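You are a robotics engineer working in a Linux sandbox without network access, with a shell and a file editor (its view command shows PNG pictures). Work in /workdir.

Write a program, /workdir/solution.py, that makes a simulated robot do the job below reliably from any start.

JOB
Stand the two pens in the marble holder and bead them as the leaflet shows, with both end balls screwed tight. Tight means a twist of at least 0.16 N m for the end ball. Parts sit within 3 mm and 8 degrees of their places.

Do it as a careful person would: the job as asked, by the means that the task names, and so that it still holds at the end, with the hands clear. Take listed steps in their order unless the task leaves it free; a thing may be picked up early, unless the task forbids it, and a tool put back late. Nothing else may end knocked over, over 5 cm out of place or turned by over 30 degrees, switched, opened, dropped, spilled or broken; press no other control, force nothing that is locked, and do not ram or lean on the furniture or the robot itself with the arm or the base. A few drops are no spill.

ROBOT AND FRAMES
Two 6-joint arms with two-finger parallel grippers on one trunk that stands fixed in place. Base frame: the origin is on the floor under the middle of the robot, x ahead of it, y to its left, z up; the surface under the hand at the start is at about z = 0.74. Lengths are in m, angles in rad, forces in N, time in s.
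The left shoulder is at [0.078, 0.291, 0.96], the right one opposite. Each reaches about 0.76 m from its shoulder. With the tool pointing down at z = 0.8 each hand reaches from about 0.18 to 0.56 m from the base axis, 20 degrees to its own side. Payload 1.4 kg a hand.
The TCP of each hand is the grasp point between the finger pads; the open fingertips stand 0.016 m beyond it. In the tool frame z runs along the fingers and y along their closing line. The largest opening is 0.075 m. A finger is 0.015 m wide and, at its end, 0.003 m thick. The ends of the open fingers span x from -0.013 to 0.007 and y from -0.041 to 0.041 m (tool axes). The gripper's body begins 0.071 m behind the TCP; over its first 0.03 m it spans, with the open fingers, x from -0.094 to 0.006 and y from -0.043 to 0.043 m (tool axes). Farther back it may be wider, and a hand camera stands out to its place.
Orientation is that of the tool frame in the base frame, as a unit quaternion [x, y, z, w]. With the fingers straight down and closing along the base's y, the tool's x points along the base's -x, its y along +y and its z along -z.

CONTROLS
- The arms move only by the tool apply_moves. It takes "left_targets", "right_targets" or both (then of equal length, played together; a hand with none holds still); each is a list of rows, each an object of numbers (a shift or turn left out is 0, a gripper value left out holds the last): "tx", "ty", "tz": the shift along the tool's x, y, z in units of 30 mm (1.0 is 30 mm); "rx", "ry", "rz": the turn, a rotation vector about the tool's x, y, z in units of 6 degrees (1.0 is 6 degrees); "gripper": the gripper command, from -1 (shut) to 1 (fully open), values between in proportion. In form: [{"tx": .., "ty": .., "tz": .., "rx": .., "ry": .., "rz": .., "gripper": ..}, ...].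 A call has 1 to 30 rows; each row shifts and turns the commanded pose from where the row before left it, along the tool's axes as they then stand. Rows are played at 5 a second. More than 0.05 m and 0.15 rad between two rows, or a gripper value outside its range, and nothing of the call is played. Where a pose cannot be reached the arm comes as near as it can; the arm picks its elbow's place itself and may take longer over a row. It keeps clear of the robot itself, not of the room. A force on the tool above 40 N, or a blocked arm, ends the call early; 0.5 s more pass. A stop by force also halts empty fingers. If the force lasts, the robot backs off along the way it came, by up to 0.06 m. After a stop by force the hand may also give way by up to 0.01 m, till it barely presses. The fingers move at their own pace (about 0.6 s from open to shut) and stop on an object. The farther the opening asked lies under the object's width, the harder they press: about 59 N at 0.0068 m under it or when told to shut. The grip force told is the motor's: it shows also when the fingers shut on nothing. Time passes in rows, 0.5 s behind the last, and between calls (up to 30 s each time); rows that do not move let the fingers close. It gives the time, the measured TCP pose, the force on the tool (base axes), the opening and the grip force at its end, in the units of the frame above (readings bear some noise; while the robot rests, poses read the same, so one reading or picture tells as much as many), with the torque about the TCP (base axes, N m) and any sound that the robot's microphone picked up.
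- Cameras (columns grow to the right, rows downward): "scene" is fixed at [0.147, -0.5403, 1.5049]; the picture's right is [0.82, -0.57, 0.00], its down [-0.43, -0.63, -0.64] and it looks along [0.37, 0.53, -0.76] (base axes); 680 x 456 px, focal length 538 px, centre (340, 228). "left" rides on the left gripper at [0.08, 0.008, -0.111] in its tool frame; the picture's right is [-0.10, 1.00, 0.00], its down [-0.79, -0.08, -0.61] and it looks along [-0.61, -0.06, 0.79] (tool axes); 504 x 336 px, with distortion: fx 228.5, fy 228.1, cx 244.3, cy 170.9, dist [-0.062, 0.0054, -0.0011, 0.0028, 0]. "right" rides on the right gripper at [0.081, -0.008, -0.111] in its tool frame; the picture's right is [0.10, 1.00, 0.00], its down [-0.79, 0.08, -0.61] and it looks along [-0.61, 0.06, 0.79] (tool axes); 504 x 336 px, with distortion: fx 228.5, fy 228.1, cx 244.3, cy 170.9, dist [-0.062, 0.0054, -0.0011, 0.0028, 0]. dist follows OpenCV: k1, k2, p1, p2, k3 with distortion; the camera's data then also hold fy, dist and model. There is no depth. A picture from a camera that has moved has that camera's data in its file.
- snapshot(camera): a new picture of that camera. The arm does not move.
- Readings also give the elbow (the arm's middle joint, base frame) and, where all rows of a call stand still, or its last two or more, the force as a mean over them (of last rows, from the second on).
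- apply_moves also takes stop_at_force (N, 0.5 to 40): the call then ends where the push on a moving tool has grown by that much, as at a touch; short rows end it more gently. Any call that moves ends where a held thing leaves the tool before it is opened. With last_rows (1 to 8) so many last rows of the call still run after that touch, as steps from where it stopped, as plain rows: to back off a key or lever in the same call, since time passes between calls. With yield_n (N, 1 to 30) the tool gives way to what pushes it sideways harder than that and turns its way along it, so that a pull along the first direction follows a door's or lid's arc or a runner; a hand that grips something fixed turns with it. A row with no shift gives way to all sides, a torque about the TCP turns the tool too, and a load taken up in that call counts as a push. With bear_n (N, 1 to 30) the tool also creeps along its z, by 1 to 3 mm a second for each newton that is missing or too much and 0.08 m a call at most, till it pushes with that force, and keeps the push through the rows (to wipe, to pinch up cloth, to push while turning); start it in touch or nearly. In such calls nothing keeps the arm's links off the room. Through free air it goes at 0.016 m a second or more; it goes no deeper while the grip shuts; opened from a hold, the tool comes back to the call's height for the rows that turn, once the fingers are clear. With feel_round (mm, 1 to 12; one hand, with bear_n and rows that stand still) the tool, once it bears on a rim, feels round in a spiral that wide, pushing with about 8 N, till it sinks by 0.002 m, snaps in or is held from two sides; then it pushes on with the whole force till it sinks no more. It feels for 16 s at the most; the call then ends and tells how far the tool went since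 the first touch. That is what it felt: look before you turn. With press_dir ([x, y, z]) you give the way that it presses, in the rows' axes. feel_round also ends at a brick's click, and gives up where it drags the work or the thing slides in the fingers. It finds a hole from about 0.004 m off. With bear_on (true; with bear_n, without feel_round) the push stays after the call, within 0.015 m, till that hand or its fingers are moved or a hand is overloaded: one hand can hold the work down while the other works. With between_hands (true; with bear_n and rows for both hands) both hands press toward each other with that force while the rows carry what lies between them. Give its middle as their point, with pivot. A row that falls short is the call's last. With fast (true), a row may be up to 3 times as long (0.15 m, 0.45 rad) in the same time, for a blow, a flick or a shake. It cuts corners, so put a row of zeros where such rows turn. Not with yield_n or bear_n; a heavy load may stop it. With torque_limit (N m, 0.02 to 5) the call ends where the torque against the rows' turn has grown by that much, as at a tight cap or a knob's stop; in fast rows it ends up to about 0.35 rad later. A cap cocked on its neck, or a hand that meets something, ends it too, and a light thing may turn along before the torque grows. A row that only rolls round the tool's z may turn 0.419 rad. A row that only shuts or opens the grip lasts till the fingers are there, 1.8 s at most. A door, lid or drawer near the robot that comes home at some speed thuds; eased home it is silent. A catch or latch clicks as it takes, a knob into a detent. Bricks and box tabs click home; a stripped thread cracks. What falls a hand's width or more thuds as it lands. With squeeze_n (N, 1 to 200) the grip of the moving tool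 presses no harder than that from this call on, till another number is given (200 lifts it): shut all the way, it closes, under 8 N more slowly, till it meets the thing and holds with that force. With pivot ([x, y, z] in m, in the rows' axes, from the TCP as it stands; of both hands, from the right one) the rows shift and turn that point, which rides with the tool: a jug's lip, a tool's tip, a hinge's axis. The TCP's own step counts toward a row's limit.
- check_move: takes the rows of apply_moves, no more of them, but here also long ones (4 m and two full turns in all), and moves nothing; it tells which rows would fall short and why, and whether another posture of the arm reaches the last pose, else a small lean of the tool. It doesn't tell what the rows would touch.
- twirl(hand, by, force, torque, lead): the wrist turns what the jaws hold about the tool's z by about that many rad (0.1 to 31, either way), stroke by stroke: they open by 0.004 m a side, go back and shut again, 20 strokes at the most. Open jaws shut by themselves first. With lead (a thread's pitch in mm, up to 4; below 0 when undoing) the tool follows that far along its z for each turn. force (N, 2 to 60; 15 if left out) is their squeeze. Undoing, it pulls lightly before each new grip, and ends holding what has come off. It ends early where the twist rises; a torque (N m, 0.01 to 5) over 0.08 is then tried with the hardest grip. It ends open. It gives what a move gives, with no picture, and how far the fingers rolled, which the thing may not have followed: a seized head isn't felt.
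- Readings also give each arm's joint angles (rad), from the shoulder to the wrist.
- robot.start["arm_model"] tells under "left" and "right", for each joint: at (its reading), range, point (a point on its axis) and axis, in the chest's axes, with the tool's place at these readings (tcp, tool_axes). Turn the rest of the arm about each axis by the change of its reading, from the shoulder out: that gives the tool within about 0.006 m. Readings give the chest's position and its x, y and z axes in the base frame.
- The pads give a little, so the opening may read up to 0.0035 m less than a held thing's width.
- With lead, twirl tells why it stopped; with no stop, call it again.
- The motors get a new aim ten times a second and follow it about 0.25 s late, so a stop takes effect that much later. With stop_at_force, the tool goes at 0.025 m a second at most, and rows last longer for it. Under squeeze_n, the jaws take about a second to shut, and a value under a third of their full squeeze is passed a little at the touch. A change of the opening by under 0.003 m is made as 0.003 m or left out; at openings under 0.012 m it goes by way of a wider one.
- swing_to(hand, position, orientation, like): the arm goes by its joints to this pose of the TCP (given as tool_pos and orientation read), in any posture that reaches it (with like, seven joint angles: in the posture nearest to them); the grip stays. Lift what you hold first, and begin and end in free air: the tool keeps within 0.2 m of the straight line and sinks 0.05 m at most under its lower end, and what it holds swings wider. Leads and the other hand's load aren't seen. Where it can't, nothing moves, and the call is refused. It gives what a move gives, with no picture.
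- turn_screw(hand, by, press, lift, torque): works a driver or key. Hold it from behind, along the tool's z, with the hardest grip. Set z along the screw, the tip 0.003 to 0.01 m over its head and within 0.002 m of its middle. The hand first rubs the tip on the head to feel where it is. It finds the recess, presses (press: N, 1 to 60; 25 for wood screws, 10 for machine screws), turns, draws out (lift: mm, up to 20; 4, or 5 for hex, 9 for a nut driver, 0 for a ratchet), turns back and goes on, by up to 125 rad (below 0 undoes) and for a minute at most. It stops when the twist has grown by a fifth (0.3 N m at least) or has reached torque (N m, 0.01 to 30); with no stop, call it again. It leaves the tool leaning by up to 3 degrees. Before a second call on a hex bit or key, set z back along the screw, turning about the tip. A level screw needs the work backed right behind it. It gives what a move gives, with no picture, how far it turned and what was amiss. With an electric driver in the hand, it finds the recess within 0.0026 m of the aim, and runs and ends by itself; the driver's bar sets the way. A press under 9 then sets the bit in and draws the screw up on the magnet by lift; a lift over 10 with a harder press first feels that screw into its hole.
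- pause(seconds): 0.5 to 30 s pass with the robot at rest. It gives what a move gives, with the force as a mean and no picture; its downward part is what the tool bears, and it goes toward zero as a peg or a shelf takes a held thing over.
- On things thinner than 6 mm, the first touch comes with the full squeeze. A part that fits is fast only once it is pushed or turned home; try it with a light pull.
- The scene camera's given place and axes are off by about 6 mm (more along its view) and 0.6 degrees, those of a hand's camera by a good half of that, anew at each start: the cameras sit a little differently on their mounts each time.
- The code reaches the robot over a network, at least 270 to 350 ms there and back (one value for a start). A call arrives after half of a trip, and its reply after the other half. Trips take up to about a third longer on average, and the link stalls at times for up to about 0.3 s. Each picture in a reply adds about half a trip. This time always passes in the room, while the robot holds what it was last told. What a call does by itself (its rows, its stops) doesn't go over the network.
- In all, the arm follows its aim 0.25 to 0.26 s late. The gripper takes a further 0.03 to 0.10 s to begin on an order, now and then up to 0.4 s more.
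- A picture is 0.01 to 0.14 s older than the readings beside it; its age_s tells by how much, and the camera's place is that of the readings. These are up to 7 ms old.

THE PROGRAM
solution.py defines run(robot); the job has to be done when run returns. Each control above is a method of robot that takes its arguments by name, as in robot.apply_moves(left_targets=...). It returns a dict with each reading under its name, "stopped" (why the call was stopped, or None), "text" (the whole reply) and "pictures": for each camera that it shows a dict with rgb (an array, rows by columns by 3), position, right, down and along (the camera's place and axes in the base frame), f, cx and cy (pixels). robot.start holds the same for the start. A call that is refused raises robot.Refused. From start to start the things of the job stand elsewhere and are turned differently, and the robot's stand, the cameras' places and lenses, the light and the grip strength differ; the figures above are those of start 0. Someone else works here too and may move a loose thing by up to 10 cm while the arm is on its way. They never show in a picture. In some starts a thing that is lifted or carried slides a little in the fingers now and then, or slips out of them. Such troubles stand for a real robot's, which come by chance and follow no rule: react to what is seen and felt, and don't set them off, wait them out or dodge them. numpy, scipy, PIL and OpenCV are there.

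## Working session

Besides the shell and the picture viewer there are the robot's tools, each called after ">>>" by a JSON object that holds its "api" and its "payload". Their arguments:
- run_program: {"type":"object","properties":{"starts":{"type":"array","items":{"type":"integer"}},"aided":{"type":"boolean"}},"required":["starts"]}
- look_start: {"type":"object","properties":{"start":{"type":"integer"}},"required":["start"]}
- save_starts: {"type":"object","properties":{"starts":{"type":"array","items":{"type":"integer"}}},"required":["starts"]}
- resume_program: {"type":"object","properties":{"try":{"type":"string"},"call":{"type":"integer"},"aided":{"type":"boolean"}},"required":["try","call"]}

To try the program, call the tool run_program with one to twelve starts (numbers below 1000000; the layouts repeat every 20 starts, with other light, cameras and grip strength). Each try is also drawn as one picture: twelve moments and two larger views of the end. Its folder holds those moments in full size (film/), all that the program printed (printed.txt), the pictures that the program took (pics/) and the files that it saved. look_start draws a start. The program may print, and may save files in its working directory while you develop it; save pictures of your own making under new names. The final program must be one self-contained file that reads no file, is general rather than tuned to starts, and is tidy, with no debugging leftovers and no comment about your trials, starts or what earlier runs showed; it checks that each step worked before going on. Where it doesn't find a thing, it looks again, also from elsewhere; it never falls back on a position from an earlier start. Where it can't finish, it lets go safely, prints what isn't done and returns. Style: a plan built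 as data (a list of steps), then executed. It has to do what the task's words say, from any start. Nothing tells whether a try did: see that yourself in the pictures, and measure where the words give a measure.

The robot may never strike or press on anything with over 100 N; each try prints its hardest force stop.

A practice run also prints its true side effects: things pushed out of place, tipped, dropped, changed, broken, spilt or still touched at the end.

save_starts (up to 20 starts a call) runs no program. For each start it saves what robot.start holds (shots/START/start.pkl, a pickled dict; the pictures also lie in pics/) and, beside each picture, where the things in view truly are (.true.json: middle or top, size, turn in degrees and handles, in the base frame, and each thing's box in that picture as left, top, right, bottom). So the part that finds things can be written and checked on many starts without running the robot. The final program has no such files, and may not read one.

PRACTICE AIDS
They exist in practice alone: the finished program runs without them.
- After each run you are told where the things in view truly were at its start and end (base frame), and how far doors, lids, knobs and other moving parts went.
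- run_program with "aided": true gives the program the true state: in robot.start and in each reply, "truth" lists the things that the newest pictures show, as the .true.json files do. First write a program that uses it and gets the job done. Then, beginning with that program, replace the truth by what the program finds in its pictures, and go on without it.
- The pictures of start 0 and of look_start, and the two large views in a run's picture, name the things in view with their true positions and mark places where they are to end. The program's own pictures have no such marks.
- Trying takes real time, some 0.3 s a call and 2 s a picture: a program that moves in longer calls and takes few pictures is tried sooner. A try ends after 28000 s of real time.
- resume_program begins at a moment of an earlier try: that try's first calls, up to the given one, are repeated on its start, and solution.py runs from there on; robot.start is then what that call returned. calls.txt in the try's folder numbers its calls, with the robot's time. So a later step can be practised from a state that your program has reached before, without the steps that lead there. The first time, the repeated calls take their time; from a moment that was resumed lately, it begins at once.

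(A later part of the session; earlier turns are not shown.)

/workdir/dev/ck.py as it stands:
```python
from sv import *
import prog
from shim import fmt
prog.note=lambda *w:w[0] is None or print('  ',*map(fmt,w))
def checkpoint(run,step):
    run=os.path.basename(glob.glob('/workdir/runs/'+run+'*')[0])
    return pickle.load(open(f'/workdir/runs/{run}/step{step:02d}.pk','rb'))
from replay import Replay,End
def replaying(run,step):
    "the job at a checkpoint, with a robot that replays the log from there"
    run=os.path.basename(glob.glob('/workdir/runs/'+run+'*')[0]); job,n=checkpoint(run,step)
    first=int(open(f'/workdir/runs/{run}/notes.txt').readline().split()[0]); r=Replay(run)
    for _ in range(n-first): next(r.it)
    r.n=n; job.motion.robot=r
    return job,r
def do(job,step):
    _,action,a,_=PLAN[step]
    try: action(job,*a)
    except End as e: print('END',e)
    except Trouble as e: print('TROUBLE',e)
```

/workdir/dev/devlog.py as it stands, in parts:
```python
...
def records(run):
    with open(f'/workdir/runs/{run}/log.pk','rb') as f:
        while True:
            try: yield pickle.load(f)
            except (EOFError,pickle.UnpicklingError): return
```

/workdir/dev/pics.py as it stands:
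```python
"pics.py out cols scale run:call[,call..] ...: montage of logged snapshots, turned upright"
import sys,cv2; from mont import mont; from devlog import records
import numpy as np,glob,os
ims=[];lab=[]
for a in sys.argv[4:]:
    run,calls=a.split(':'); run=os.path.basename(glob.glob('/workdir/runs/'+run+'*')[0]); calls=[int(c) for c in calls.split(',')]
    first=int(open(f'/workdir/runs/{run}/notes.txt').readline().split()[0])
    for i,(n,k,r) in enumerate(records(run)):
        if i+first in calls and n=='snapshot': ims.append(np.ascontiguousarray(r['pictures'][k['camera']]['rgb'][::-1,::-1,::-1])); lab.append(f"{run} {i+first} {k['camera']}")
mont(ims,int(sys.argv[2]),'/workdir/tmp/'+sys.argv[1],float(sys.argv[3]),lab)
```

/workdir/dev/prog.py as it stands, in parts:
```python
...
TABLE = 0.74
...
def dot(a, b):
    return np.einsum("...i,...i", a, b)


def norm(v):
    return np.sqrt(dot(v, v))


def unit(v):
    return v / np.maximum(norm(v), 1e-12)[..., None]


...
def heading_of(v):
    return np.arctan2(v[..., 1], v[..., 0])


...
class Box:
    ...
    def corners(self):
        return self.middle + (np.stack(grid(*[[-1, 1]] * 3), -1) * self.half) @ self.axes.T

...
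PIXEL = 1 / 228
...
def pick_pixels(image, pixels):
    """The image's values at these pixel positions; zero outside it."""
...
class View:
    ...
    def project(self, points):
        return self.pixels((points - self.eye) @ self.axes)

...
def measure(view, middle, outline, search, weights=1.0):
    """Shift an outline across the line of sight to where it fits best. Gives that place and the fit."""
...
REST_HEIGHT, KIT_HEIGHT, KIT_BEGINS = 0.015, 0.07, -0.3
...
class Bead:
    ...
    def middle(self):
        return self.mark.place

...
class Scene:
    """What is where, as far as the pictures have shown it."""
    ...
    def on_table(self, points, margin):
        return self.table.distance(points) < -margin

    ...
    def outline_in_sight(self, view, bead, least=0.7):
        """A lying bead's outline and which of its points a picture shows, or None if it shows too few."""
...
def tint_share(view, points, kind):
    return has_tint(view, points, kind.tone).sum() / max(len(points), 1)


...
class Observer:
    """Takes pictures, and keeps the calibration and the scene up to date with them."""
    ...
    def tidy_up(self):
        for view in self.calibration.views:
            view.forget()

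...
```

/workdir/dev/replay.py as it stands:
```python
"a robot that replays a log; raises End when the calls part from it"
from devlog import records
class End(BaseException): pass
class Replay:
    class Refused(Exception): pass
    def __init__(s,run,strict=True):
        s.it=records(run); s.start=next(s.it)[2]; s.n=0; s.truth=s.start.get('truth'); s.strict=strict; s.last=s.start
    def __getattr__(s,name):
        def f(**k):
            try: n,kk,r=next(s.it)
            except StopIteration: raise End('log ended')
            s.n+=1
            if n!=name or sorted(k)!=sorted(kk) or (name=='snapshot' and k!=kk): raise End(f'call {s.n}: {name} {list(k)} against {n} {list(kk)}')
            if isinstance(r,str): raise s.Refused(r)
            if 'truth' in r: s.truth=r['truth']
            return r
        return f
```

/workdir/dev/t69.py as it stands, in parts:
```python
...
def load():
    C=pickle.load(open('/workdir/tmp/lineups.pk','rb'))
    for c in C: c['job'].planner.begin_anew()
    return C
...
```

```bash
cd /workdir; cat src/p5_plan.py
```

```text
# ----------------------------------------------------------------------------------------------
# Choosing poses
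# ----------------------------------------------------------------------------------------------

HEADINGS, PITCHES = degrees_from(-180, 170, 10), degrees_from(-35, 50, 5)
ROD_IN_SIGHT = np.radians(-11)  # at a lower pitch, a held bead hides the rod from the hand's camera

# Poses of the left hand (x, y, z, then heading, pitch and roll in degrees); the right one mirrors them.
PARKED = (0.27, 0.40, 1.05, 10, 30, 0)
SURVEY = [(0.39, 0.29, 0.95, 5, 22, 0), (0.39, 0.32, 0.94, -70, 20, -5), (0.42, 0.08, 0.93, -105, 0, 15),
          (0.38, -0.04, 0.93, -45, 10, 0), (0.38, -0.02, 0.95, 0, 25, -5), (0.21, -0.07, 0.92, 10, 5, 5),
          (0.23, 0.13, 0.98, 10, 25, -5), (0.35, 0.12, 0.92, 55, -10, -20), (0.28, 0.07, 0.92, 5, 35, -20),
          (0.30, 0.28, 0.92, -45, -10, 25)]
UNKNOWN_TABLE = Box(np.array([0.5, 0.0, TABLE]), (0.35, 0.6, 0.12))

HOVER, NEAR, GAP = 0.06, 0.022, 0.008
PEN_GRIP, PEN_OPENING, PEN_PITCHES = 0.033, 0.024, degrees_from(65, 85, 10)
PEN_HANG = PEN_GRIP - PEN_TIP
NOMINAL_SPOT = np.array([0.0, 0.0, 0.011])
BALL_SPOT, BALL_OPENING = np.array([-0.001, 0.0, 0.009]), 0.027
BARREL_SPOT, BARREL_OPENING, HOLD_PITCHES = np.array([-0.001, 0.0, 0.0115]), 0.026, degrees_from(66, 74, 4)
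LONGEST_STROKE, SHORTEST_STROKE = np.radians(130), np.radians(35)
HAND_MARGINS = [(0.007, 0.0), (0.004, 0.5), (0.001, 2.0)]  # room between the two hands, and what it costs
HOLDER_SHIFTS = [(0.03, np.radians(12)), (0.04, np.radians(16))]  # how far it may leave its place: at first, at most
HANDY, HOPELESS = np.array([0.34, 0.0, TABLE]), 20


def posture(arm, x, y, z, heading, pitch, roll):
    axes = attitude(*np.radians([-arm.side * heading, pitch, -arm.side * roll]))
    return arm.joints_for(np.array([x, -arm.side * y, z]), axes)[0]


def rises(*heights):
    return np.array(heights)[:, None, None] * UP


def lift_from(place):
    """Shifts of a tool from where it grips a lying thing up to where it hovers."""
    return np.array([0, 0.005, NEAR, HOVER])[:, None, None] * way_up(place)


def approach(axes, length):
    """Shifts of a tool from where it grips back along its fingers."""
    return -np.array([0, 0.002, length / 2, length])[:, None, None] * axes[..., 2]


def bead_spot(pitch, height, shift):
    """Where in the tool frame to hold a bead whose middle is that high above the fingers' floor."""
    x = -0.001 + 0.003 * np.sin(pitch) + shift
    corner = np.where(pitch > 0, 0.006, -0.007)
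    depth = (height - 0.0018 - (corner - x) * np.sin(pitch)) / np.cos(pitch)
    return np.stack([x, 0 * x, 0.016 - np.minimum(depth, 0.007)], -1)


def barrel_grip(pitch):
    """Where along a standing pen to hold it, so that the fingers stay under the lowest bead."""
    return -0.017 + 0.043 * (pitch - HOLD_PITCHES[0])


def bead_opening(name):
    return KINDS[name].width + 0.009


def upright_attitudes(axes, axis):
    """The tool attitudes in which a thing, gripped with these axes, has its axis upright."""
    lean = np.cross(axis, UP)
    righted = turn(unit(lean) * np.arctan2(norm(lean), axis[2])) @ axes
    return turn(HEADINGS[:, None] * UP) @ righted


def pen_rating(axes, ways):
    """A held pen is best watched along the closing line of the fingers, and a little from above."""
    return 3 * dot(ways, np.cross(axes[:, 1], UP))**2 + 3 * (ways[:, 2] - 0.45)**2


def crossing_rating(earlier, _axes, ways):
    """A second look at it is best taken at right angles to an earlier one, and has to show the holder's top."""
    return 5 * dot(unit(ways * [1, 1, 0]), unit(earlier * [1, 1, 0]))**2 + 25 * np.minimum(ways[:, 2] - 0.4, 0)**2


def bead_rating(axes, ways):
    """A held bead is best watched from the side and a little from the front, past the finger."""
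    ahead = np.cross(axes[:, 1], UP)
    azimuth = np.arccos(np.clip(dot(unit(ways * [1, 1, 0]), ahead), -1, 1))
    return 2 * np.minimum((azimuth - 0.95)**2, 0.15 + (azimuth - 1.9)**2) + 3 * (ways[:, 2] - 0.15)**2


def longest_run(flags):
    """The first index and the length of the longest unbroken run of true flags."""
    edges = np.flatnonzero(np.diff(np.r_[0, flags, 0])).reshape(-1, 2)
    return max(((first, last - first) for first, last in edges), key=lambda run: run[1], default=(0, 0))


@dataclass
class Grasp:
    """How an arm takes a thing: the tool's axes, the gripped spot in the tool frame, the opening."""
    arm: Arm
    axes: np.ndarray
    spot: np.ndarray
    opening: float
    cost: float

    def tool_at(self, point):
        """Where the TCP is when the gripped spot is at this point."""
        return point - self.axes @ self.spot


@dataclass
class Transfer:
    """How a thing is picked up, and how and where it is set down again."""
    pick: Grasp
    put: Grasp
    place: np.ndarray
    cost: float


@dataclass
class Screwing:
    """One hand's hold on a pen's barrel, and the stroke of the other one on the end ball."""
    hold: Grasp
    turner: Arm
    pitch: float
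    headings: np.ndarray
    cost: float


@dataclass
class HolderShift:
    """A grasp, whose spot is the holder's middle, and the pose to which the holder is to be drawn."""
    grasp: Grasp
    pose: np.ndarray
    cost: float


def cheapest(options):
    """The option that costs least, or None if none can be done."""
    return min((option for option in options if option and np.isfinite(option.cost)),
               key=lambda option: option.cost, default=None)


def tilt_of(kind, rise):
    """How far from upright a bead is whose axis has this upward part."""
    return np.arccos(np.clip(np.abs(rise) if kind.mirrored else rise, -1, 1))


def righting_costs(kind, tilt, grasps):
    """For each heading of a tilted bead's axis, give or take a little: the cost of standing it upright."""
    held = (np.sin(tilt) * level(HEADINGS) + np.cos(tilt) * UP) @ np.array([grasp.axes for grasp in grasps])
    left = tilt_of(kind, held @ attitude(0, PITCHES[1:-1])[:, 2].T).min(-1)
    costs = np.minimum((8 * left + np.array([[grasp.cost] for grasp in grasps])).min(0), 4)
    return np.mean([np.roll(costs, step) for step in range(-2, 3)], 0)


def best_transfer(bead, picks, puts, place, later):
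    """The pick and the put, out of these, that leave a bead upright, or else at rest and easy to right."""
    kind = bead.kind
    rest = np.arccos(bead.axis[2]) if kind.mirrored else kind.tilts[0]
    held = np.array([bead.axis @ grasp.axes for grasp in picks])
    axes = np.einsum("pij,gj->gpi", np.array([grasp.axes for grasp in puts]), held)
    tilt, heading = tilt_of(kind, axes[..., 2]), heading_of(axes * np.sign(axes[..., 2:])**kind.mirrored)
    again = np.interp(heading, HEADINGS, righting_costs(kind, rest, puts), period=2 * np.pi)
    cost = np.where(tilt < 0.22, 8 * tilt, 10 + 2 * again + 16 * np.abs(tilt - rest) + 8 * held[:, 1:2]**2)
    cost += np.add.outer([grasp.cost for grasp in picks], [grasp.cost for grasp in puts]) + later
    cost[np.not_equal.outer([grasp.arm.side for grasp in picks], [grasp.arm.side for grasp in puts])] = np.inf
    i, k = np.unravel_index(np.argmin(cost), cost.shape)
    return Transfer(picks[i], puts[k], place, cost[i, k])


class Planner:
    """Tries out many poses of a hand and picks those with most room to limits and obstacles."""

    def __init__(self, motion, scene):
        self.motion, self.scene, self.arms = motion, scene, motion.arms
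        self.begin_anew()

    def begin_anew(self):
        """Forget the postures that led to trouble, and the leeway given where nothing was in reach."""
        self.shunned, self.leeway = {arm: [] for arm in self.arms}, 0.0

    def learn_from(self, trouble):
        """Shun the present postures, above all if one was out of reach. Give leeway if none was found."""
        for arm in self.arms:
            self.shunned[arm].append((arm.q, 3.0 if isinstance(trouble, FallsShort) else 0.6))
        self.leeway += 0.0015 * isinstance(trouble, NoRoom)

    def aversion(self, arm, q):
        """The extra cost of postures like those in which something has just gone wrong."""
        return sum(penalty * np.exp(-(norm(q - bad) / 0.4)**2) for bad, penalty in self.shunned[arm])

    def costs(self, arm, points, axes, shifts, opening, obstacles):
        """For each tool pose a cost, infinite if it can't be taken at all of the shifts.

        The first shift may nearly touch; room at the second is rewarded. The other arm is parked.
        """
        q, slack = arm.joints_for(points + shifts, axes)
        slack, other = slack.min(0), self.motion.other(arm)
        cost = np.full(len(axes), np.inf)
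        free = np.flatnonzero(slack > 0.06)
        for part in np.array_split(free, len(free) // 60 + 1) if len(free) else ():
            room = arm.clearance(q[:, part], opening, obstacles)
            own = arm.self_clearance(q[:, part], opening, other, posture(other, *PARKED)).min(0)
            lack = np.maximum(np.maximum(0.0005 - room.min(0), 0.002 - own), 0)
            cost[part] = np.where(lack > self.leeway, np.inf,
                                  2 * np.maximum(0.35 - slack[part], 0) + 3000 * np.maximum(0.015 - own, 0)**2
                                  + 150 * np.maximum(0.006 - room[1], 0) + 400 * lack)
        return cost + self.aversion(arm, q[0])

    def table_grasps(self, arm, bead, place):
        """Grasps for a bead at a place, each with the index of its pitch."""
        heading, index, shift = grid(HEADINGS + heading_of(bead.axis), range(len(PITCHES)), [0, -0.0035, 0.0025])
        pitch = PITCHES[index]
        axes, opening = attitude(heading, pitch), bead_opening(bead.name)
        floor = self.scene.floor_at(place)
        spots = bead_spot(pitch, place[2] - (BOARD_TOP if floor == PEG_SHOULDER else floor), shift)
        cost = np.where(spots[:, 2] < 0.0148, 0, np.inf)
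        for tried in (shift == 0, shift != 0):
            tried &= np.isfinite(cost)
            cost[tried] = self.costs(arm, place - dot(axes, spots[:, None])[tried], axes[tried],
                                     lift_from(place), opening + 0.001, self.scene.obstacles(bead))
            if np.isfinite(cost[tried]).sum() > 60:
                cost[shift != 0] = np.inf
        eyes = place + NEAR * way_up(place) + dot(axes, (arm.mount()[0] - spots)[:, None])
        cost += 0.5 * np.any([box.hides(place, eyes) for box in self.scene.screens()], 0)
        cost += 100 * np.maximum(spots[:, 2] - 0.012, 0) + 0.4 * (pitch - 0.3)**2 + 200 * np.abs(shift)
        return [(Grasp(arm, axes[i], spots[i], opening, cost[i]), index[i]) for i in np.flatnonzero(np.isfinite(cost))]

    def picks(self, bead):
        return [grasp for arm in self.arms for grasp, _ in self.table_grasps(arm, bead, bead.middle)]

    def picking_cost(self, bead):
        return min((grasp.cost for grasp in self.picks(bead)), default=np.inf)

    def in_line(self, ways):
        """Whether one standing pen is behind the other when seen from these directions."""
        return np.abs(unit(ways * [1, 1, 0]) @ self.scene.holder.axes[:, 0]) > 0.93

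    def threading_costs(self, arm, pen, name, axes, spot=NOMINAL_SPOT):
        """The costs of tool attitudes for lowering a bead onto a standing pen."""
        top = pen.at(ROD_END) + KINDS[name].foot * UP
        depth = pen.lowering(name)
        eyes = top + GAP * UP + axes @ (arm.mount()[0] - spot)
        hidden = np.any([box.hides(pen.at(along), eyes) for box in self.scene.screens(pen) for along in (0, 0.05)], 0)
        return 0.5 * hidden + 0.3 * self.in_line(eyes - top) + self.costs(
            arm, top - axes @ spot, axes, rises(-depth, 0.002 - depth, 0.0, 0.03), bead_opening(name),
            self.scene.obstacles(pen))

    def threading_pitches(self, pen, name):
        """For each arm and pitch, the cost of threading; less where there is a choice of headings."""
        costs = {}
        for arm in self.arms:
            cost = self.threading_costs(arm, pen, name, attitude(*grid(HEADINGS, PITCHES)))
            cost = np.sort(cost.reshape(len(HEADINGS), -1), 0)
            costs[arm] = np.where(PITCHES > ROD_IN_SIGHT, cost[0] + 0.1 * np.minimum(cost[1:8], 1).sum(0), np.inf)
        return costs

    def bead_grasp(self, bead, place, threading):
        """A grasp of an upright bead with which it can be threaded, given the costs of that."""
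        return cheapest(replace(grasp, cost=grasp.cost + later[index])
                        for arm, later in threading.items() if np.isfinite(later).any()
                        for grasp, index in self.table_grasps(arm, bead, place))

    def free_places(self, near, room, but):
        """Places on the bare table with room round them, handiest first."""
        points = area_grid(TABLE, np.array([[0.26, -0.3], [0.5, 0.3]]), 0.02).reshape(-1, 3)
        gap = np.min([box.distance(points + 0.008 * UP) for box in self.scene.obstacles(but)], 0)
        cost = norm((points - HANDY) * [2, 1, 1]) + 0.3 * norm(points - near) - 3 * np.minimum(gap, 0.06)
        free = self.scene.on_table(points, 0.06) & (gap > room)
        return points[free][np.argsort(cost[free])]

    def transfer(self, bead, threading):
        """How to move a bead so that it is easier to thread. The cost includes that of threading it.

        If it can't be stood upright in one go, it is laid so that this can be done next.
        """
        picks, upright, best = self.picks(bead), replace(bead, axis=UP), None
        with self.scene.without(bead):
            for spot in self.free_places(bead.middle, 0.025, None)[:48:4] if picks else ():
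                place = spot + (bead.kind.foot + 0.001) * UP
                there = [option for arm in self.arms for option in self.table_grasps(arm, upright, place)]
                if there:
                    later = min(grasp.cost + threading[grasp.arm][index] for grasp, index in there)
                    best = cheapest([best, best_transfer(bead, picks, [grasp for grasp, _ in there], place, later)])
                if best and best.cost < 3:
                    break
        return best

    def pen_grasps(self, arm, pen):
        """Grasps of a lying pen's rod, with which it stands upright at one of the pens' pitches."""
        spin, pitch, depth = grid(HEADINGS, PEN_PITCHES, [0.011, 0.007, 0.003])
        axes = frame_along(pen.axis) @ attitude(spin, pitch)
        spots = np.stack([-0.001 + 0 * depth, 0 * depth, 0.016 - depth], -1)
        cost = self.costs(arm, pen.at(PEN_GRIP) - dot(axes, spots[:, None]), axes,
                          lift_from(pen.at(PEN_GRIP)), PEN_OPENING, self.scene.obstacles(pen))
        cost += 60 * (0.011 - depth) + np.abs(axes[:, 2, 1]) + np.abs(pitch - PEN_PITCHES[1])
        return [(Grasp(arm, axes[i], spots[i], PEN_OPENING, cost[i]), pitch[i])
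                for i in np.flatnonzero(np.isfinite(cost))]

    def insertion_costs(self, arm, hole, axes, spot=NOMINAL_SPOT):
        """The costs of tool attitudes for standing a pen in a hole and drawing the hand back."""
        grip = self.scene.hole(hole) + (STANDING + PEN_GRIP - HOLDER_TOP) * UP
        shifts = np.concatenate([approach(axes, 0.03), np.broadcast_to(rises(0.075), (1, len(axes), 3))])
        return self.costs(arm, grip - axes @ spot, axes, shifts, PEN_OPENING, self.scene.obstacles())

    def pen_grasp(self, pen, hole):
        options = []
        for arm in self.arms:
            later = self.insertion_costs(arm, hole, attitude(*grid(HEADINGS, PEN_PITCHES)))
            later = dict(zip(PEN_PITCHES, later.reshape(len(HEADINGS), -1).min(0)))
            options += [replace(grasp, cost=grasp.cost + later[pitch]) for grasp, pitch in self.pen_grasps(arm, pen)]
        return cheapest(options)

    def carrying_grasps(self, pen, obstacles):
        """Grasps from above at various places along a lying pen. Their spot is still the one on the rod."""
        side, pitch, along = grid([0, np.pi], degrees_from(-30, 45, 15), [-0.055, -0.04, -0.02, 0.0, PEN_GRIP])
        axes = attitude(heading_of(pen.axis) + side, pitch)
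        spots = bead_spot(pitch, BARREL_RADIUS, 0) + (PEN_GRIP - along)[:, None] * (pen.axis @ axes)
        points, extra = pen.at(PEN_GRIP) - dot(axes, spots[:, None]), 10 * np.abs(along + 0.02) + 0.4 * pitch**2
        return [Grasp(arm, *grasp, PEN_OPENING, cost) for arm in self.arms for *grasp, cost in zip(
            axes, spots, extra + self.costs(arm, points, axes, lift_from(pen.middle), PEN_OPENING, obstacles))]

    def free_lanes(self, pen):
        """The pen as it would lie at free places on the table, handiest first."""
        obstacles, line = self.scene.obstacles(pen), np.linspace(PEN_TIP, ROD_END, 17)[:, None]
        for place, way in product(self.free_places(pen.middle, 0.015, pen), HEADINGS[::3]):
            laid = Pen(pen.name, place + (BARREL_RADIUS + 0.0005) * UP, level(way))
            if all(box.distance(laid.at(line)).min() > 0.014 for box in obstacles + [ROBOT_STAND]):
                yield laid

    def pen_transfer(self, pen, hole):
        """How to lay a pen down elsewhere, so that it can be stood in a hole from there."""
        obstacles, best = self.scene.obstacles(pen), None
        picks = self.carrying_grasps(pen, obstacles)
        with self.scene.without(pen):
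            for laid in islice(self.free_lanes(pen), 80) if cheapest(picks) else ():
                option = cheapest(Transfer(pick, put, laid.at(PEN_GRIP), pick.cost + put.cost)
                                  for pick, put in zip(picks, self.carrying_grasps(laid, obstacles)))
                later = option and self.pen_grasp(laid, hole)
                best = cheapest([best, later and replace(option, cost=option.cost + later.cost)])
                if best and best.cost < 2 * cheapest(picks).cost + 1.2:
                    break
        return best

    def screwing(self, pen):
        """The hold on a standing pen's barrel that leaves the other hand the longest stroke."""
        options, obstacles = [], self.scene.obstacles(pen)
        headings, pitches = degrees_from(-180, 175, 5), degrees_from(0, 60, 10)
        turning, (heading, slope) = attitude(*grid(headings, pitches)), grid(HEADINGS, HOLD_PITCHES)
        holding, along = attitude(heading, slope), barrel_grip(slope)
        ball, barrel = pen.at(BALL_LOOSE) - turning @ BALL_SPOT, pen.at(along[:, None]) - holding @ BARREL_SPOT
        for arm in self.arms:
            other = self.motion.other(arm)
            holds = self.costs(other, barrel, holding, approach(holding, 0.045), BARREL_OPENING, obstacles)
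            holds += 3 * (HOLD_PITCHES.max() - slope)
            turns = self.costs(arm, ball, turning, rises(-0.004, -0.002, 0.03), BALL_OPENING, obstacles)
            able = np.flatnonzero(turns < 0.9)
            q = arm.joints_for(ball[able], turning[able])[0]
            for i in np.argsort(holds)[:min(30, np.isfinite(holds).sum()) if len(able) else 0]:
                room = np.zeros(len(turning))
                room[able] = arm.self_clearance(q, BALL_OPENING, other, other.joints_for(barrel[i], holding[i])[0],
                                                2 * BARREL_RADIUS)
                hold = Grasp(other, holding[i], BARREL_SPOT, BARREL_OPENING, holds[i])
                for (k, pitch), (margin, risk) in product(enumerate(pitches), HAND_MARGINS):
                    first, count = longest_run(room[k::len(pitches)] > margin)
                    spare = max(count - 1 - int(LONGEST_STROKE / np.radians(5)), 0)
                    run = slice(first + spare // 2, first + count - (spare + 1) // 2)
                    if count and np.ptp(headings[run]) > SHORTEST_STROKE:
                        cost = (hold.cost + risk + 0.5 * pitch + 3 / np.ptp(headings[run]) - 0.02 * spare
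                                + turns[k::len(pitches)][run].mean())
                        options.append(Screwing(hold, arm, pitch, headings[run][::-1], cost))
        return cheapest(options)

    def hardship(self, pose):
        """How hard it will be, with the holder at this pose, to take the beads near it and screw the balls on."""
        near = [bead for bead in self.scene.needed_beads() if self.scene.holder.distance(bead.middle) < 0.09]
        with self.scene.holder_at(pose):
            costs = [self.picking_cost(bead) for bead in near]
        with self.scene.holder_at(pose, finished=True):
            costs += [min(self.picking_cost(bead), 2) for bead in near]
            costs += [plan.cost / 2 if plan else np.inf for plan in map(self.screwing, self.scene.pens.values())]
        return np.minimum(costs, HOPELESS).sum()

    def holder_shift(self, home, distance, angle):
        """A grasp across the holder, and the pose this far from its home at which the job is least hard."""
        scene, now = self.scene, self.scene.holder_pose()
        obstacles = scene.obstacles(scene.holder, *(pen for pen in scene.pens.values() if pen.hole))
        side, pitch, along = grid([0, np.pi], degrees_from(-20, 70, 10), [0, -0.025, 0.025, -0.05, 0.05])
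        axes = attitude(now[2] + side, pitch)
        spots = 0.01 * UP + along[:, None] * level(now[2])
        foot = np.stack(grid(np.linspace(-1, 1, 14), np.linspace(-1, 1, 7), [0]), -1) * HOLDER_HALF
        options = []
        for way, twist in zip(*grid(degrees_from(-60, 60, 30), [-angle, 0, angle])):
            shift = (home - now) * [1, 1, 0] + distance * level(heading_of(HANDY - home) + way)
            spin = (home[2] + twist - now[2] + np.pi / 2) % np.pi - np.pi / 2
            pose = now + np.r_[shift[:2], spin]
            swept = np.vstack([(now + share * (pose - now)) * [1, 1, 0] + [0, 0, TABLE + 0.008]
                               + foot @ turn((now[2] + share * spin) * UP).T for share in (0.33, 0.67, 1)])
            if min(box.distance(swept).min() for box in obstacles) < 0.006 or not scene.on_table(swept, 0).all():
                continue
            later, change = self.hardship(pose), turn(spin * UP)
            for arm in self.arms:
                cost = later + 10 * np.abs(along) + 0.4 * (pitch - 0.3)**2 + sum(
                    self.costs(arm, scene.holder.middle + moved + spots @ skew.T, skew @ axes,
                               lift_from(scene.holder.middle), FULLY_OPEN, scene.obstacles(scene.holder)) / 2
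                    for moved, skew in ((0, np.eye(3)), (shift, change)))
                i = np.argmin(cost)
                options.append(HolderShift(Grasp(arm, axes[i], -spots[i] @ axes[i], FULLY_OPEN, 0), pose, cost[i]))
        return cheapest(options)

    def viewpoints(self, arm, target, distances, pitches, ups, sides):
        """Free postures whose camera shows a target that far above the picture's middle, and their eyes."""
        heading, pitch, distance, up, side = grid(degrees_from(-150, 150, 15), np.radians(pitches), distances,
                                                  np.radians(ups), np.radians(sides))
        wanted = (up > 0.1) | (np.abs(side) < 0.2)
        axes, rays = attitude(heading, pitch)[wanted], unit(np.c_[np.tan(side), -np.tan(up), 1 + 0 * up])[wanted]
        point, lens = arm.mount()
        eyes = target - dot(axes, (rays @ lens.T)[:, None]) * distance[wanted, None]
        q, slack = arm.joints_for(eyes - axes @ point, axes)
        free = np.flatnonzero(slack > 0.12)
        obstacles = self.scene.obstacles() + self.scene.keep_out
        free = free[arm.clearance(q[free], FULLY_OPEN, obstacles) > 0.018] if len(free) else free
        return q[free], eyes[free]

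    def outlooks(self, target, distance, elevation, earlier, screens):
        """Arms and postures for a look down at a target from a side not yet tried, best first."""
        options = []
        for arm in self.arms:
            q, eyes = self.viewpoints(arm, target, distance * np.array([1, 1.25, 1.6, 2.1]),
                                      [-25, -10, 5, 20, 35, 50], [10, 24], [-22, 0, 22])
            ways = unit(eyes - target)
            cost = (2 * np.log(norm(eyes - target) / distance) + 2 * (np.arcsin(ways[:, 2]) - elevation)**2
                    + 0.1 * norm(q - arm.q) + sum(2 * np.exp(-norm(ways - way) / 0.5) for way in earlier)
                    + 2 * bool(len(arm.load)))
            for box in screens:
                cost += 10 * box.hides(target + 0.004 * UP, eyes)
            other = self.motion.other(arm)
            best = np.argsort(cost)[:40]
            best = best[arm.self_clearance(q[best], FULLY_OPEN, other, posture(other, *PARKED)) > 0.01]
            options += [(cost[i], arm, q[i]) for i in best[:3]]
        return [option[1:] for option in sorted(options, key=lambda option: option[0])]

    def watched(self, grasp, attitudes, costs, place, target, rating):
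        """The best attitude for holding a thing at a place, and some postures for watching the target.

        rating(axes, ways) tells how badly a hand in that attitude is seen from those directions.
        """
        arm, other = grasp.arm, self.motion.other(grasp.arm)
        q, eyes = self.viewpoints(other, target, [0.18, 0.2, 0.23, 0.27, 0.32], range(0, 81, 10), [3, 12], [-5, 5])
        ways = unit(eyes - target)
        plain = 8 * (norm(eyes - target) - 0.18) + self.in_line(ways) + self.aversion(other, q) + sum(
            3 * box.hides(target, eyes) for box in self.scene.screens() if box.distance(target) > 0.02)
        options = []
        for i in np.argsort(costs)[:np.isfinite(costs).sum()]:
            working = place - attitudes[i] @ grasp.spot + rises(-0.035, -0.012, 0.01, 0.03)[:, 0]
            working = arm.joints_for(working, attitudes[i])[0]
            cost = costs[i] + plain + rating(attitudes[i], ways)
            middles, radii = arm.balls(arm.true_chain(working.mean(0)), arm.width)
            for middle, radius in zip(middles[radii > 0.0105], radii[radii > 0.0105]):
                cost += 5 * Box(middle, (0, 0, 0), radius=0.8 * radius).hides(target, eyes)
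            options.append((costs[i] + 9, i, []))
            order = np.argsort(cost)[:np.count_nonzero(cost < min(options)[0] + 0.3)]
            for part in np.array_split(order, len(order) // 60 + 1) if len(order) else ():
                free = part[np.min([other.self_clearance(q[part], FULLY_OPEN, arm, at) for at in working], 0) > 0.01]
                if len(free):
                    options.append((cost[free[0]], i, free[:4]))
                    break
        if not options:
            raise NoRoom(f"the {arm.name} hand cannot get there the way it holds the part")
        _, best, posts = min(options)
        note("watched", _, costs[best], np.degrees(heading_of(attitudes[best][:, 1])) - 90, len(posts))
        return attitudes[best], q[posts]
```

```bash
cd /workdir/dev; cat > t127.py <<'E'
from ck import *
import sys
np.set_printoptions(precision=3)
job,n=checkpoint('063_start596',16)
s=job.scene
for b in s.kit: print('kit',b.middle.round(3),np.round(b.half,3),np.degrees(heading_of(b.axes[:,0])))
for b in s.boards: print('board',b.middle.round(3),np.degrees(heading_of(b.axes[:,0])))
first=0
print([i for i,(n,k,r) in enumerate(records('063_start596')) if n=='snapshot' and 645<=i<=682])
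E
python3 t127.py; python3 pics.py a.png 3 1.2 063_start596:647,648,649,650,651,673,674,675,676,677,678,679,680,681
```

```text
kit [ 0.292 -0.122  0.74 ] [0.274 0.02  0.07 ] 89.99999999999999
kit [ 0.488 -0.455  0.74 ] [0.071 0.116 0.07 ] 88.36341857910156
kit [ 0.676 -0.453  0.74 ] [0.097 0.032 0.07 ] 89.99999999999999
kit [0.425 0.089 0.74 ] [0.035 0.045 0.015] 89.99999999999999
board [ 0.544 -0.122  0.745] -3.6791436347267394
board [0.525 0.25  0.745] -0.4125296124941928
[645, 649, 651, 653, 655, 658, 660, 663, 665, 667, 669, 672, 674, 676, 678, 681]
```

View /workdir/tmp/a.png

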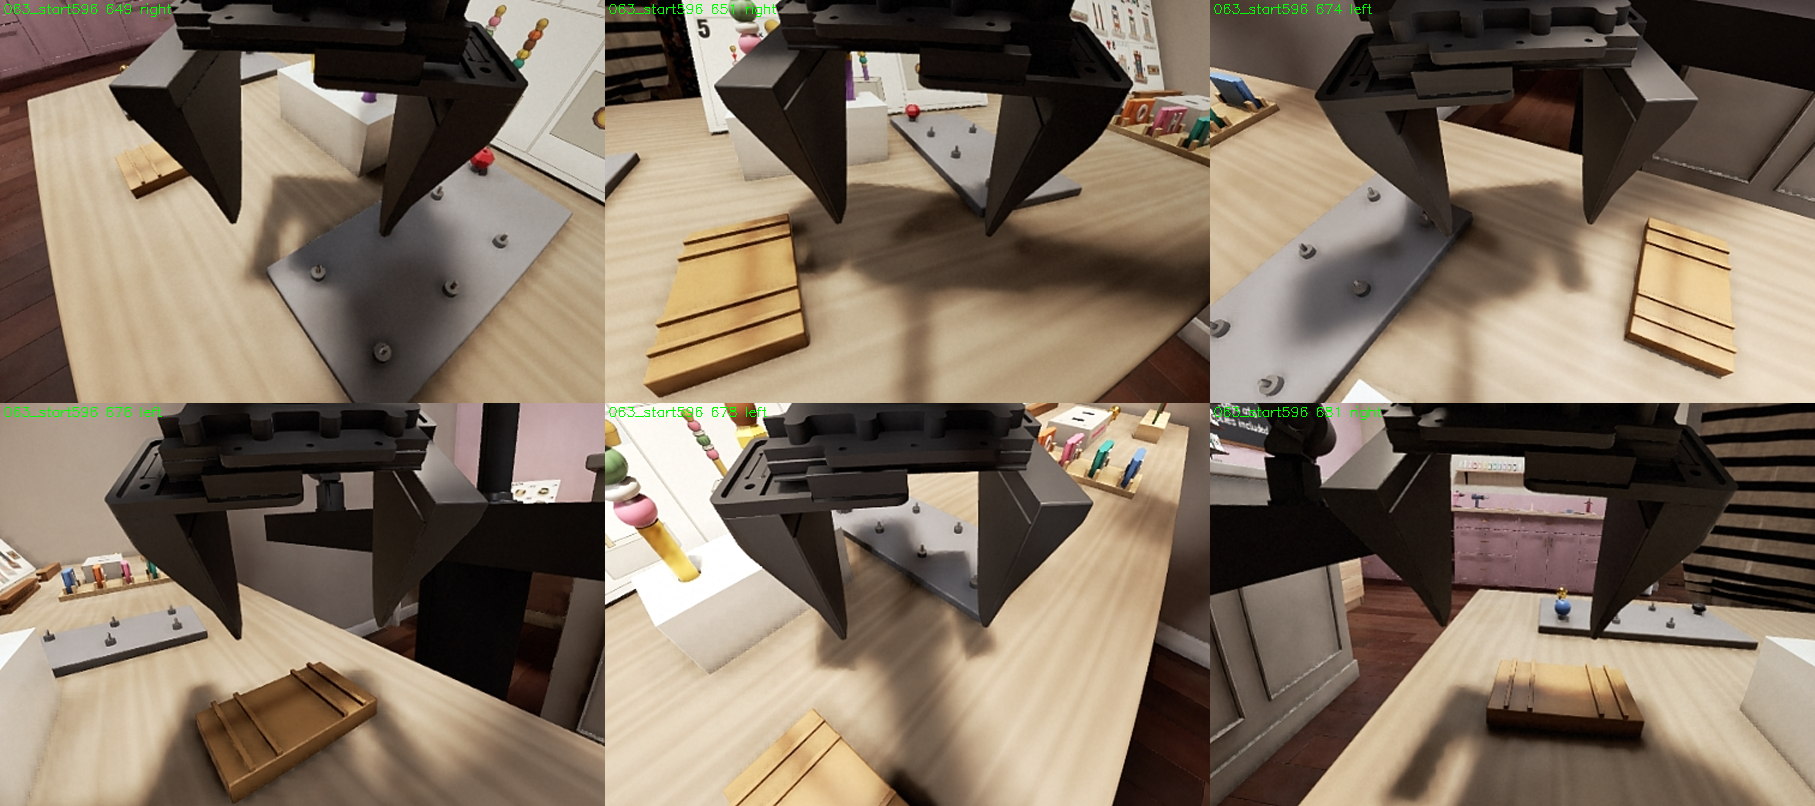

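```bash
cd /workdir/dev; cat > t128.py <<'E'
from ck import *
import sys
prog.note=lambda *w:None
np.set_printoptions(precision=2)
class Done(BaseException): pass
orig=prog.Scene.fit_axis; last={}
def fit_axis(s,bead,views):
    r=orig(s,bead,views); last['v']=list(views); return r
prog.Scene.fit_axis=fit_axis
oe=prog.Observer.examine
def quality(s,bead,views):
    out=[]
    for v in views:
        o=s.outline_in_sight(v,bead)
        if not o: out.append((np.nan,)*3); continue
        (p,n),seen=o
        found,fit=measure(v,bead.middle,(p,n),.002,seen/seen.mean())
        rays=found+p-v.eye; ac=n-rays*(dot(n,rays)/dot(rays,rays))[:,None]; ac=unit(ac)*(norm(rays)*PIXEL*1.5)[:,None]
        i,o=(pick_pixels(v.sharp,v.project(found+p+w)) for w in(-ac,ac)); st=norm(i-o); st=st/(st+.2)
        out.append((fit,np.percentile(st[seen],25),tint_share(v,found+1.5*p[seen],bead.kind)))
    return np.array(out)
def examine(job,bead):
    ok=oe(job,bead)
    if ok:
        q=quality(job.scene,bead,last['v'])
        T=[t for t in job.motion.robot.truth if t['name'].endswith(('bead','ball'))]
        d=min([norm((np.array(t['centre'])-bead.middle)[:2]) for t in T] or [1])
        print(tag,bead.name.replace(' ','_'),'d %.3f'%d,'n',len(q),len(bead.mark.sightings),'fit %.2f low %.2f out %.2f'%tuple(np.nanmean(q,0)),q[:,0],flush=True)
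        if not more: raise Done
    return ok
prog.Observer.examine=examine
runs=[os.path.basename(os.path.dirname(f)) for f in sorted(glob.glob('/workdir/runs/063*/step01.pk')+glob.glob('/workdir/runs/058*/step01.pk'))][::-1]
for run in runs[int(sys.argv[1])::2]:
    for st in (7,8,9,10,12,13,14,16,18):
        if not os.path.exists(f'/workdir/runs/{run}/step{st:02d}.pk'): continue
        tag=f'{run} {st}'; more=False
        try:
            job,r=replaying(run,st); job.holder_home=None
            for b in job.scene.beads: b.__dict__.setdefault('handled',False)
            job.tidy_up(); do(job,st)
        except Done: pass
        except Exception as e: print(tag,'ERR',repr(e)[:80])
E
(timeout 560 python3 t128.py 0 > ../tmp/a.txt 2>&1 & timeout 560 python3 t128.py 1 > ../tmp/b.txt 2>&1; wait); cat ../tmp/a.txt ../tmp/b.txt | grep -c fit;  cat ../tmp/a.txt ../tmp/b.txt | grep fit | sort -k12 -n | head -25; grep -hv " fit " ../tmp/a.txt ../tmp/b.txt | head
```

```text
174
058_start246 8 white_disc d 0.002 n 2 2 fit 0.33 low 0.27 out 1.00 [0.35 0.32]
058_start243 8 white_disc d 0.001 n 2 2 fit 0.39 low 0.32 out 1.00 [0.42 0.36]
058_start240 8 white_disc d 0.003 n 2 2 fit 0.38 low 0.33 out 0.91 [0.41 0.35]
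063_start576 10 white_disc d 0.007 n 2 2 fit 0.37 low 0.35 out 1.00 [0.41 0.33]
063_start596 16 end_ball d 0.102 n 4 4 fit 0.41 low 0.35 out 0.42 [0.52 0.38 0.36 0.39]
058_start246 10 white_disc d 0.001 n 2 2 fit 0.44 low 0.37 out 1.00 [0.45 0.43]
063_start518 10 white_disc d 0.003 n 2 2 fit 0.41 low 0.37 out 1.00 [0.44 0.37]
063_start576 8 white_disc d 0.011 n 2 2 fit 0.39 low 0.37 out 1.00 [0.4  0.39]
063_start596 8 white_disc d 0.013 n 2 2 fit 0.42 low 0.37 out 1.00 [0.43 0.4 ]
058_start252 10 white_disc d 0.004 n 2 2 fit 0.44 low 0.38 out 1.00 [0.49 0.38]
058_start255 10 white_disc d 0.014 n 2 2 fit 0.41 low 0.39 out 1.00 [0.43 0.39]
058_start259 10 white_disc d 0.009 n 2 2 fit 0.43 low 0.39 out 1.00 [0.48 0.37]
063_start556 10 white_disc d 0.009 n 2 2 fit 0.41 low 0.39 out 1.00 [0.43 0.38]
063_start556 8 white_disc d 0.013 n 2 2 fit 0.41 low 0.39 out 1.00 [0.43 0.38]
058_start248 10 white_disc d 0.009 n 2 2 fit 0.40 low 0.40 out 0.95 [0.42 0.38]
058_start251 10 white_disc d 0.006 n 2 2 fit 0.43 low 0.40 out 1.00 [0.49 0.36]
058_start255 8 white_disc d 0.013 n 2 2 fit 0.42 low 0.40 out 1.00 [0.47 0.36]
063_start501 10 white_disc d 0.005 n 2 2 fit 0.42 low 0.40 out 1.00 [0.48 0.35]
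063_start510 8 white_disc d 0.001 n 2 2 fit 0.43 low 0.40 out 1.00 [0.49 0.36]
058_start257 10 white_disc d 0.012 n 2 2 fit 0.41 low 0.41 out 1.00 [0.44 0.38]
063_start510 10 white_disc d 0.004 n 3 2 fit 0.47 low 0.41 out 1.00 [0.47  nan 0.47]
063_start505 8 white_disc d 0.009 n 2 2 fit 0.43 low 0.42 out 1.00 [0.41 0.44]
058_start251 8 white_disc d 0.007 n 2 2 fit 0.51 low 0.43 out 0.98 [0.5  0.52]
063_start596 10 white_disc d 0.009 n 2 2 fit 0.45 low 0.43 out 1.00 [0.56 0.35]
063_start501 8 white_disc d 0.011 n 2 2 fit 0.44 low 0.44 out 1.00 [0.53 0.35]
END call 785: snapshot ['camera'] against apply_moves ['left_targets']
```

```bash
cd /workdir/dev; cat > t129.py <<'E'
from ck import *
np.set_printoptions(precision=3)
for f in sorted(glob.glob('/workdir/runs/0[456]*/step01.pk')):
    try: job,n=pickle.load(open(f,'rb'))
    except Exception as e: continue
    s=job.scene; odd=[]
    for b in s.kit:
        c=b.corners()
        if b.half[2]==KIT_HEIGHT and c[:,1].max()>-.3 or b.half[2]!=KIT_HEIGHT and max(b.half[:2])>.06: odd.append((c[:,:2].min(0),c[:,:2].max(0),b.half[2]))
    rests=sum(b.half[2]!=KIT_HEIGHT for b in s.kit)
    if odd or rests!=1 or len(s.boards)!=2 or not s.leaflet: print(f.split('/')[-2],odd,'rests',rests,'boards',len(s.boards),bool(s.leaflet),'table x0 %.3f'%s.table.corners()[:,0].min())
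E
python3 t129.py
```

```text
046_start122 [(array([0.758, 0.054]), array([0.786, 0.286]), np.float64(0.015))] rests 2 boards 2 True table x0 0.168
047_start142 [(array([0.758, 0.052]), array([0.786, 0.28 ]), np.float64(0.015))] rests 2 boards 2 True table x0 0.168
047_start152 [(array([0.76 , 0.048]), array([0.786, 0.234]), np.float64(0.015))] rests 2 boards 2 True table x0 0.174
047_start155 [] rests 2 boards 2 True table x0 0.152
049_start162 [] rests 2 boards 2 True table x0 0.168
049_start176 [(array([ 0.256, -0.368]), array([0.31 , 0.256]), np.float64(0.07))] rests 2 boards 2 True table x0 0.246
051_start202 [(array([0.752, 0.054]), array([0.786, 0.278]), np.float64(0.015))] rests 2 boards 2 True table x0 0.168
055_start222 [] rests 3 boards 2 True table x0 0.161
057_start229 [(array([0.748, 0.126]), array([0.784, 0.294]), np.float64(0.015))] rests 2 boards 2 True table x0 0.173
058_start246 [(array([ 0.26, -0.41]), array([0.298, 0.216]), np.float64(0.07))] rests 1 boards 2 True table x0 0.248
058_start255 [(array([ 0.742, -0.304]), array([ 0.786, -0.222]), np.float64(0.07))] rests 3 boards 2 True table x0 0.164
060_start536 [(array([ 0.246, -0.436]), array([0.31, 0.34]), np.float64(0.07))] rests 1 boards 2 True table x0 0.236
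063_start502 [(array([0.756, 0.05 ]), array([0.786, 0.188]), np.float64(0.015))] rests 3 boards 2 True table x0 0.170
063_start596 [(array([ 0.272, -0.396]), array([0.312, 0.152]), np.float64(0.07))] rests 1 boards 2 True table x0 0.262
```

```bash
cd /workdir/dev; cat ../tmp/a.txt ../tmp/b.txt | grep fit | grep -v white | sort -k10 -n | head -14; cat > t130.py <<'E'
from ck import *
np.set_printoptions(precision=3)
L={}
for f in sorted(glob.glob('/workdir/runs/0[456]*/step01.pk')):
    try: job,n=pickle.load(open(f,'rb'))
    except Exception as e: continue
    s=job.scene; st=int(f.split('/')[-2].split('start')[1])
    xs=np.arange(.1,.5,.002); 
    e=[xs[s.on_table(np.c_[xs,0*xs+y,0*xs+TABLE],0)].min() for y in(-.2,.2)]
    L.setdefault(st%20,[]).append('%d:%.0f/%.0f(%.0f)'%(st,e[0]*1e3,e[1]*1e3,1e3*min(b.middle[0] for b in s.beads)))
for k in sorted(L): print(k,*L[k])
E
python3 t130.py
```

```text
063_start596 16 end_ball d 0.102 n 4 4 fit 0.41 low 0.35 out 0.42 [0.52 0.38 0.36 0.39]
063_start576 9 green_melon d 0.008 n 2 2 fit 0.46 low 0.47 out 0.00 [0.46 0.45]
063_start514 9 green_melon d 0.009 n 2 2 fit 0.48 low 0.48 out 0.00 [0.45 0.51]
063_start556 9 green_melon d 0.011 n 2 2 fit 0.48 low 0.49 out 0.00 [0.47 0.48]
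063_start596 9 green_melon d 0.010 n 2 2 fit 0.48 low 0.47 out 0.00 [0.47 0.48]
058_start255 9 green_melon d 0.015 n 2 2 fit 0.49 low 0.50 out 0.00 [0.49 0.49]
058_start257 9 green_melon d 0.015 n 2 2 fit 0.49 low 0.53 out 0.00 [0.51 0.46]
058_start246 9 green_melon d 0.003 n 2 2 fit 0.50 low 0.53 out 0.00 [0.41 0.6 ]
063_start502 9 green_melon d 0.014 n 2 2 fit 0.50 low 0.54 out 0.00 [0.53 0.47]
058_start254 9 green_melon d 0.011 n 2 2 fit 0.51 low 0.54 out 0.00 [0.53 0.5 ]
063_start501 9 green_melon d 0.005 n 2 2 fit 0.51 low 0.52 out 0.00 [0.57 0.45]
058_start251 9 green_melon d 0.005 n 2 2 fit 0.52 low 0.55 out 0.00 [0.54 0.5 ]
063_start502 7 pink_round d 0.010 n 2 2 fit 0.52 low 0.53 out 0.00 [0.52 0.53]
063_start505 7 pink_round d 0.009 n 4 4 fit 0.52 low 0.57 out 0.00 [0.52 0.6  0.47 0.5 ]Traceback (most recent call last):
  File "/workdir/dev/t130.py", line 9, in <module>
    e=[xs[s.on_table(np.c_[xs,0*xs+y,0*xs+TABLE],0)].min() for y in(-.2,.2)]
       ~~~~~~~~~~~~~~~~~~~~~~~~~~~~~~~~~~~~~~~~~~~~~~~~~^^
    return umr_minimum(a, axis, None, out, keepdims, initial, where)
ValueError: zero-size array to reduction operation minimum which has no identity
```

```bash
cd /workdir/dev; cat ../tmp/a.txt ../tmp/b.txt | grep "ball\|barrel\|hexagon" | sort -k10 -n | head -8; sed -i 's/\.min() for y in/.min(initial=.999) for y in/' t130.py; python3 t130.py
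```

```text
063_start596 16 end_ball d 0.102 n 4 4 fit 0.41 low 0.35 out 0.42 [0.52 0.38 0.36 0.39]
063_start501 13 yellow_hexagon d 0.005 n 2 2 fit 0.56 low 0.61 out 0.00 [0.56 0.57]
058_start246 14 brown_barrel d 0.003 n 2 2 fit 0.57 low 0.59 out 0.52 [0.54 0.59]
058_start248 14 brown_barrel d 0.008 n 3 2 fit 0.57 low 0.58 out 0.00 [0.59  nan 0.55]
063_start502 13 yellow_hexagon d 0.015 n 2 2 fit 0.58 low 0.61 out 0.00 [0.6  0.55]
063_start510 13 yellow_hexagon d 0.004 n 2 2 fit 0.58 low 0.63 out 0.00 [0.56 0.6 ]
063_start556 13 yellow_hexagon d 0.011 n 2 2 fit 0.58 low 0.62 out 0.03 [0.6  0.56]
063_start576 13 yellow_hexagon d 0.010 n 2 2 fit 0.58 low 0.59 out 0.05 [0.6  0.56]
0 100:252/252(279) 200:250/250(279) 240:250/250(278) 500:250/250(279)
1 101:202/196(221) 141:202/198(222) 201:196/194(221) 501:206/200(223)
2 122:168/168(186) 142:168/168(185) 162:168/168(185) 202:168/168(185) 222:166/170(185) 502:172/172(186)
3 123:252/252(284) 243:256/999(283)
4 124:210/210(235)
5 105:246/246(264) 145:242/242(263) 165:242/242(266) 205:246/246(266) 105:242/242(263) 165:242/242(266) 505:242/242(265)
6 106:298/298(348) 206:302/302(348) 246:250/250(348)
7 127:246/246(302) 227:246/246(304)
8 128:290/290(324) 208:302/302(325) 248:300/300(324)
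9 149:174/134(192) 229:176/176(192) 229:180/176(192)
10 130:176/176(180) 150:176/176(179) 210:182/178(182) 510:182/182(216)
11 111:204/204(239) 251:200/200(239)
12 132:174/174(170) 152:176/176(170) 252:176/182(171)
13 153:186/188(208) 173:182/182(208)
14 154:206/206(249) 154:206/206(249) 254:202/202(248) 514:206/206(250)
15 155:154/154(188) 255:164/164(188)
16 136:302/302(337) 156:306/306(339) 176:246/246(336) 216:306/306(340) 236:308/308(340) 436:306/306(338) 496:306/306(337) 516:306/306(339) 536:236/236(338) 556:306/306(340) 576:304/304(339) 596:262/262(340)
17 137:238/999(286) 217:248/999(287) 257:250/999(289)
18 118:252/252(328) 218:256/256(330) 518:254/254(327)
19 139:294/294(320) 219:298/298(325) 219:298/298(325) 259:294/294(321)
```

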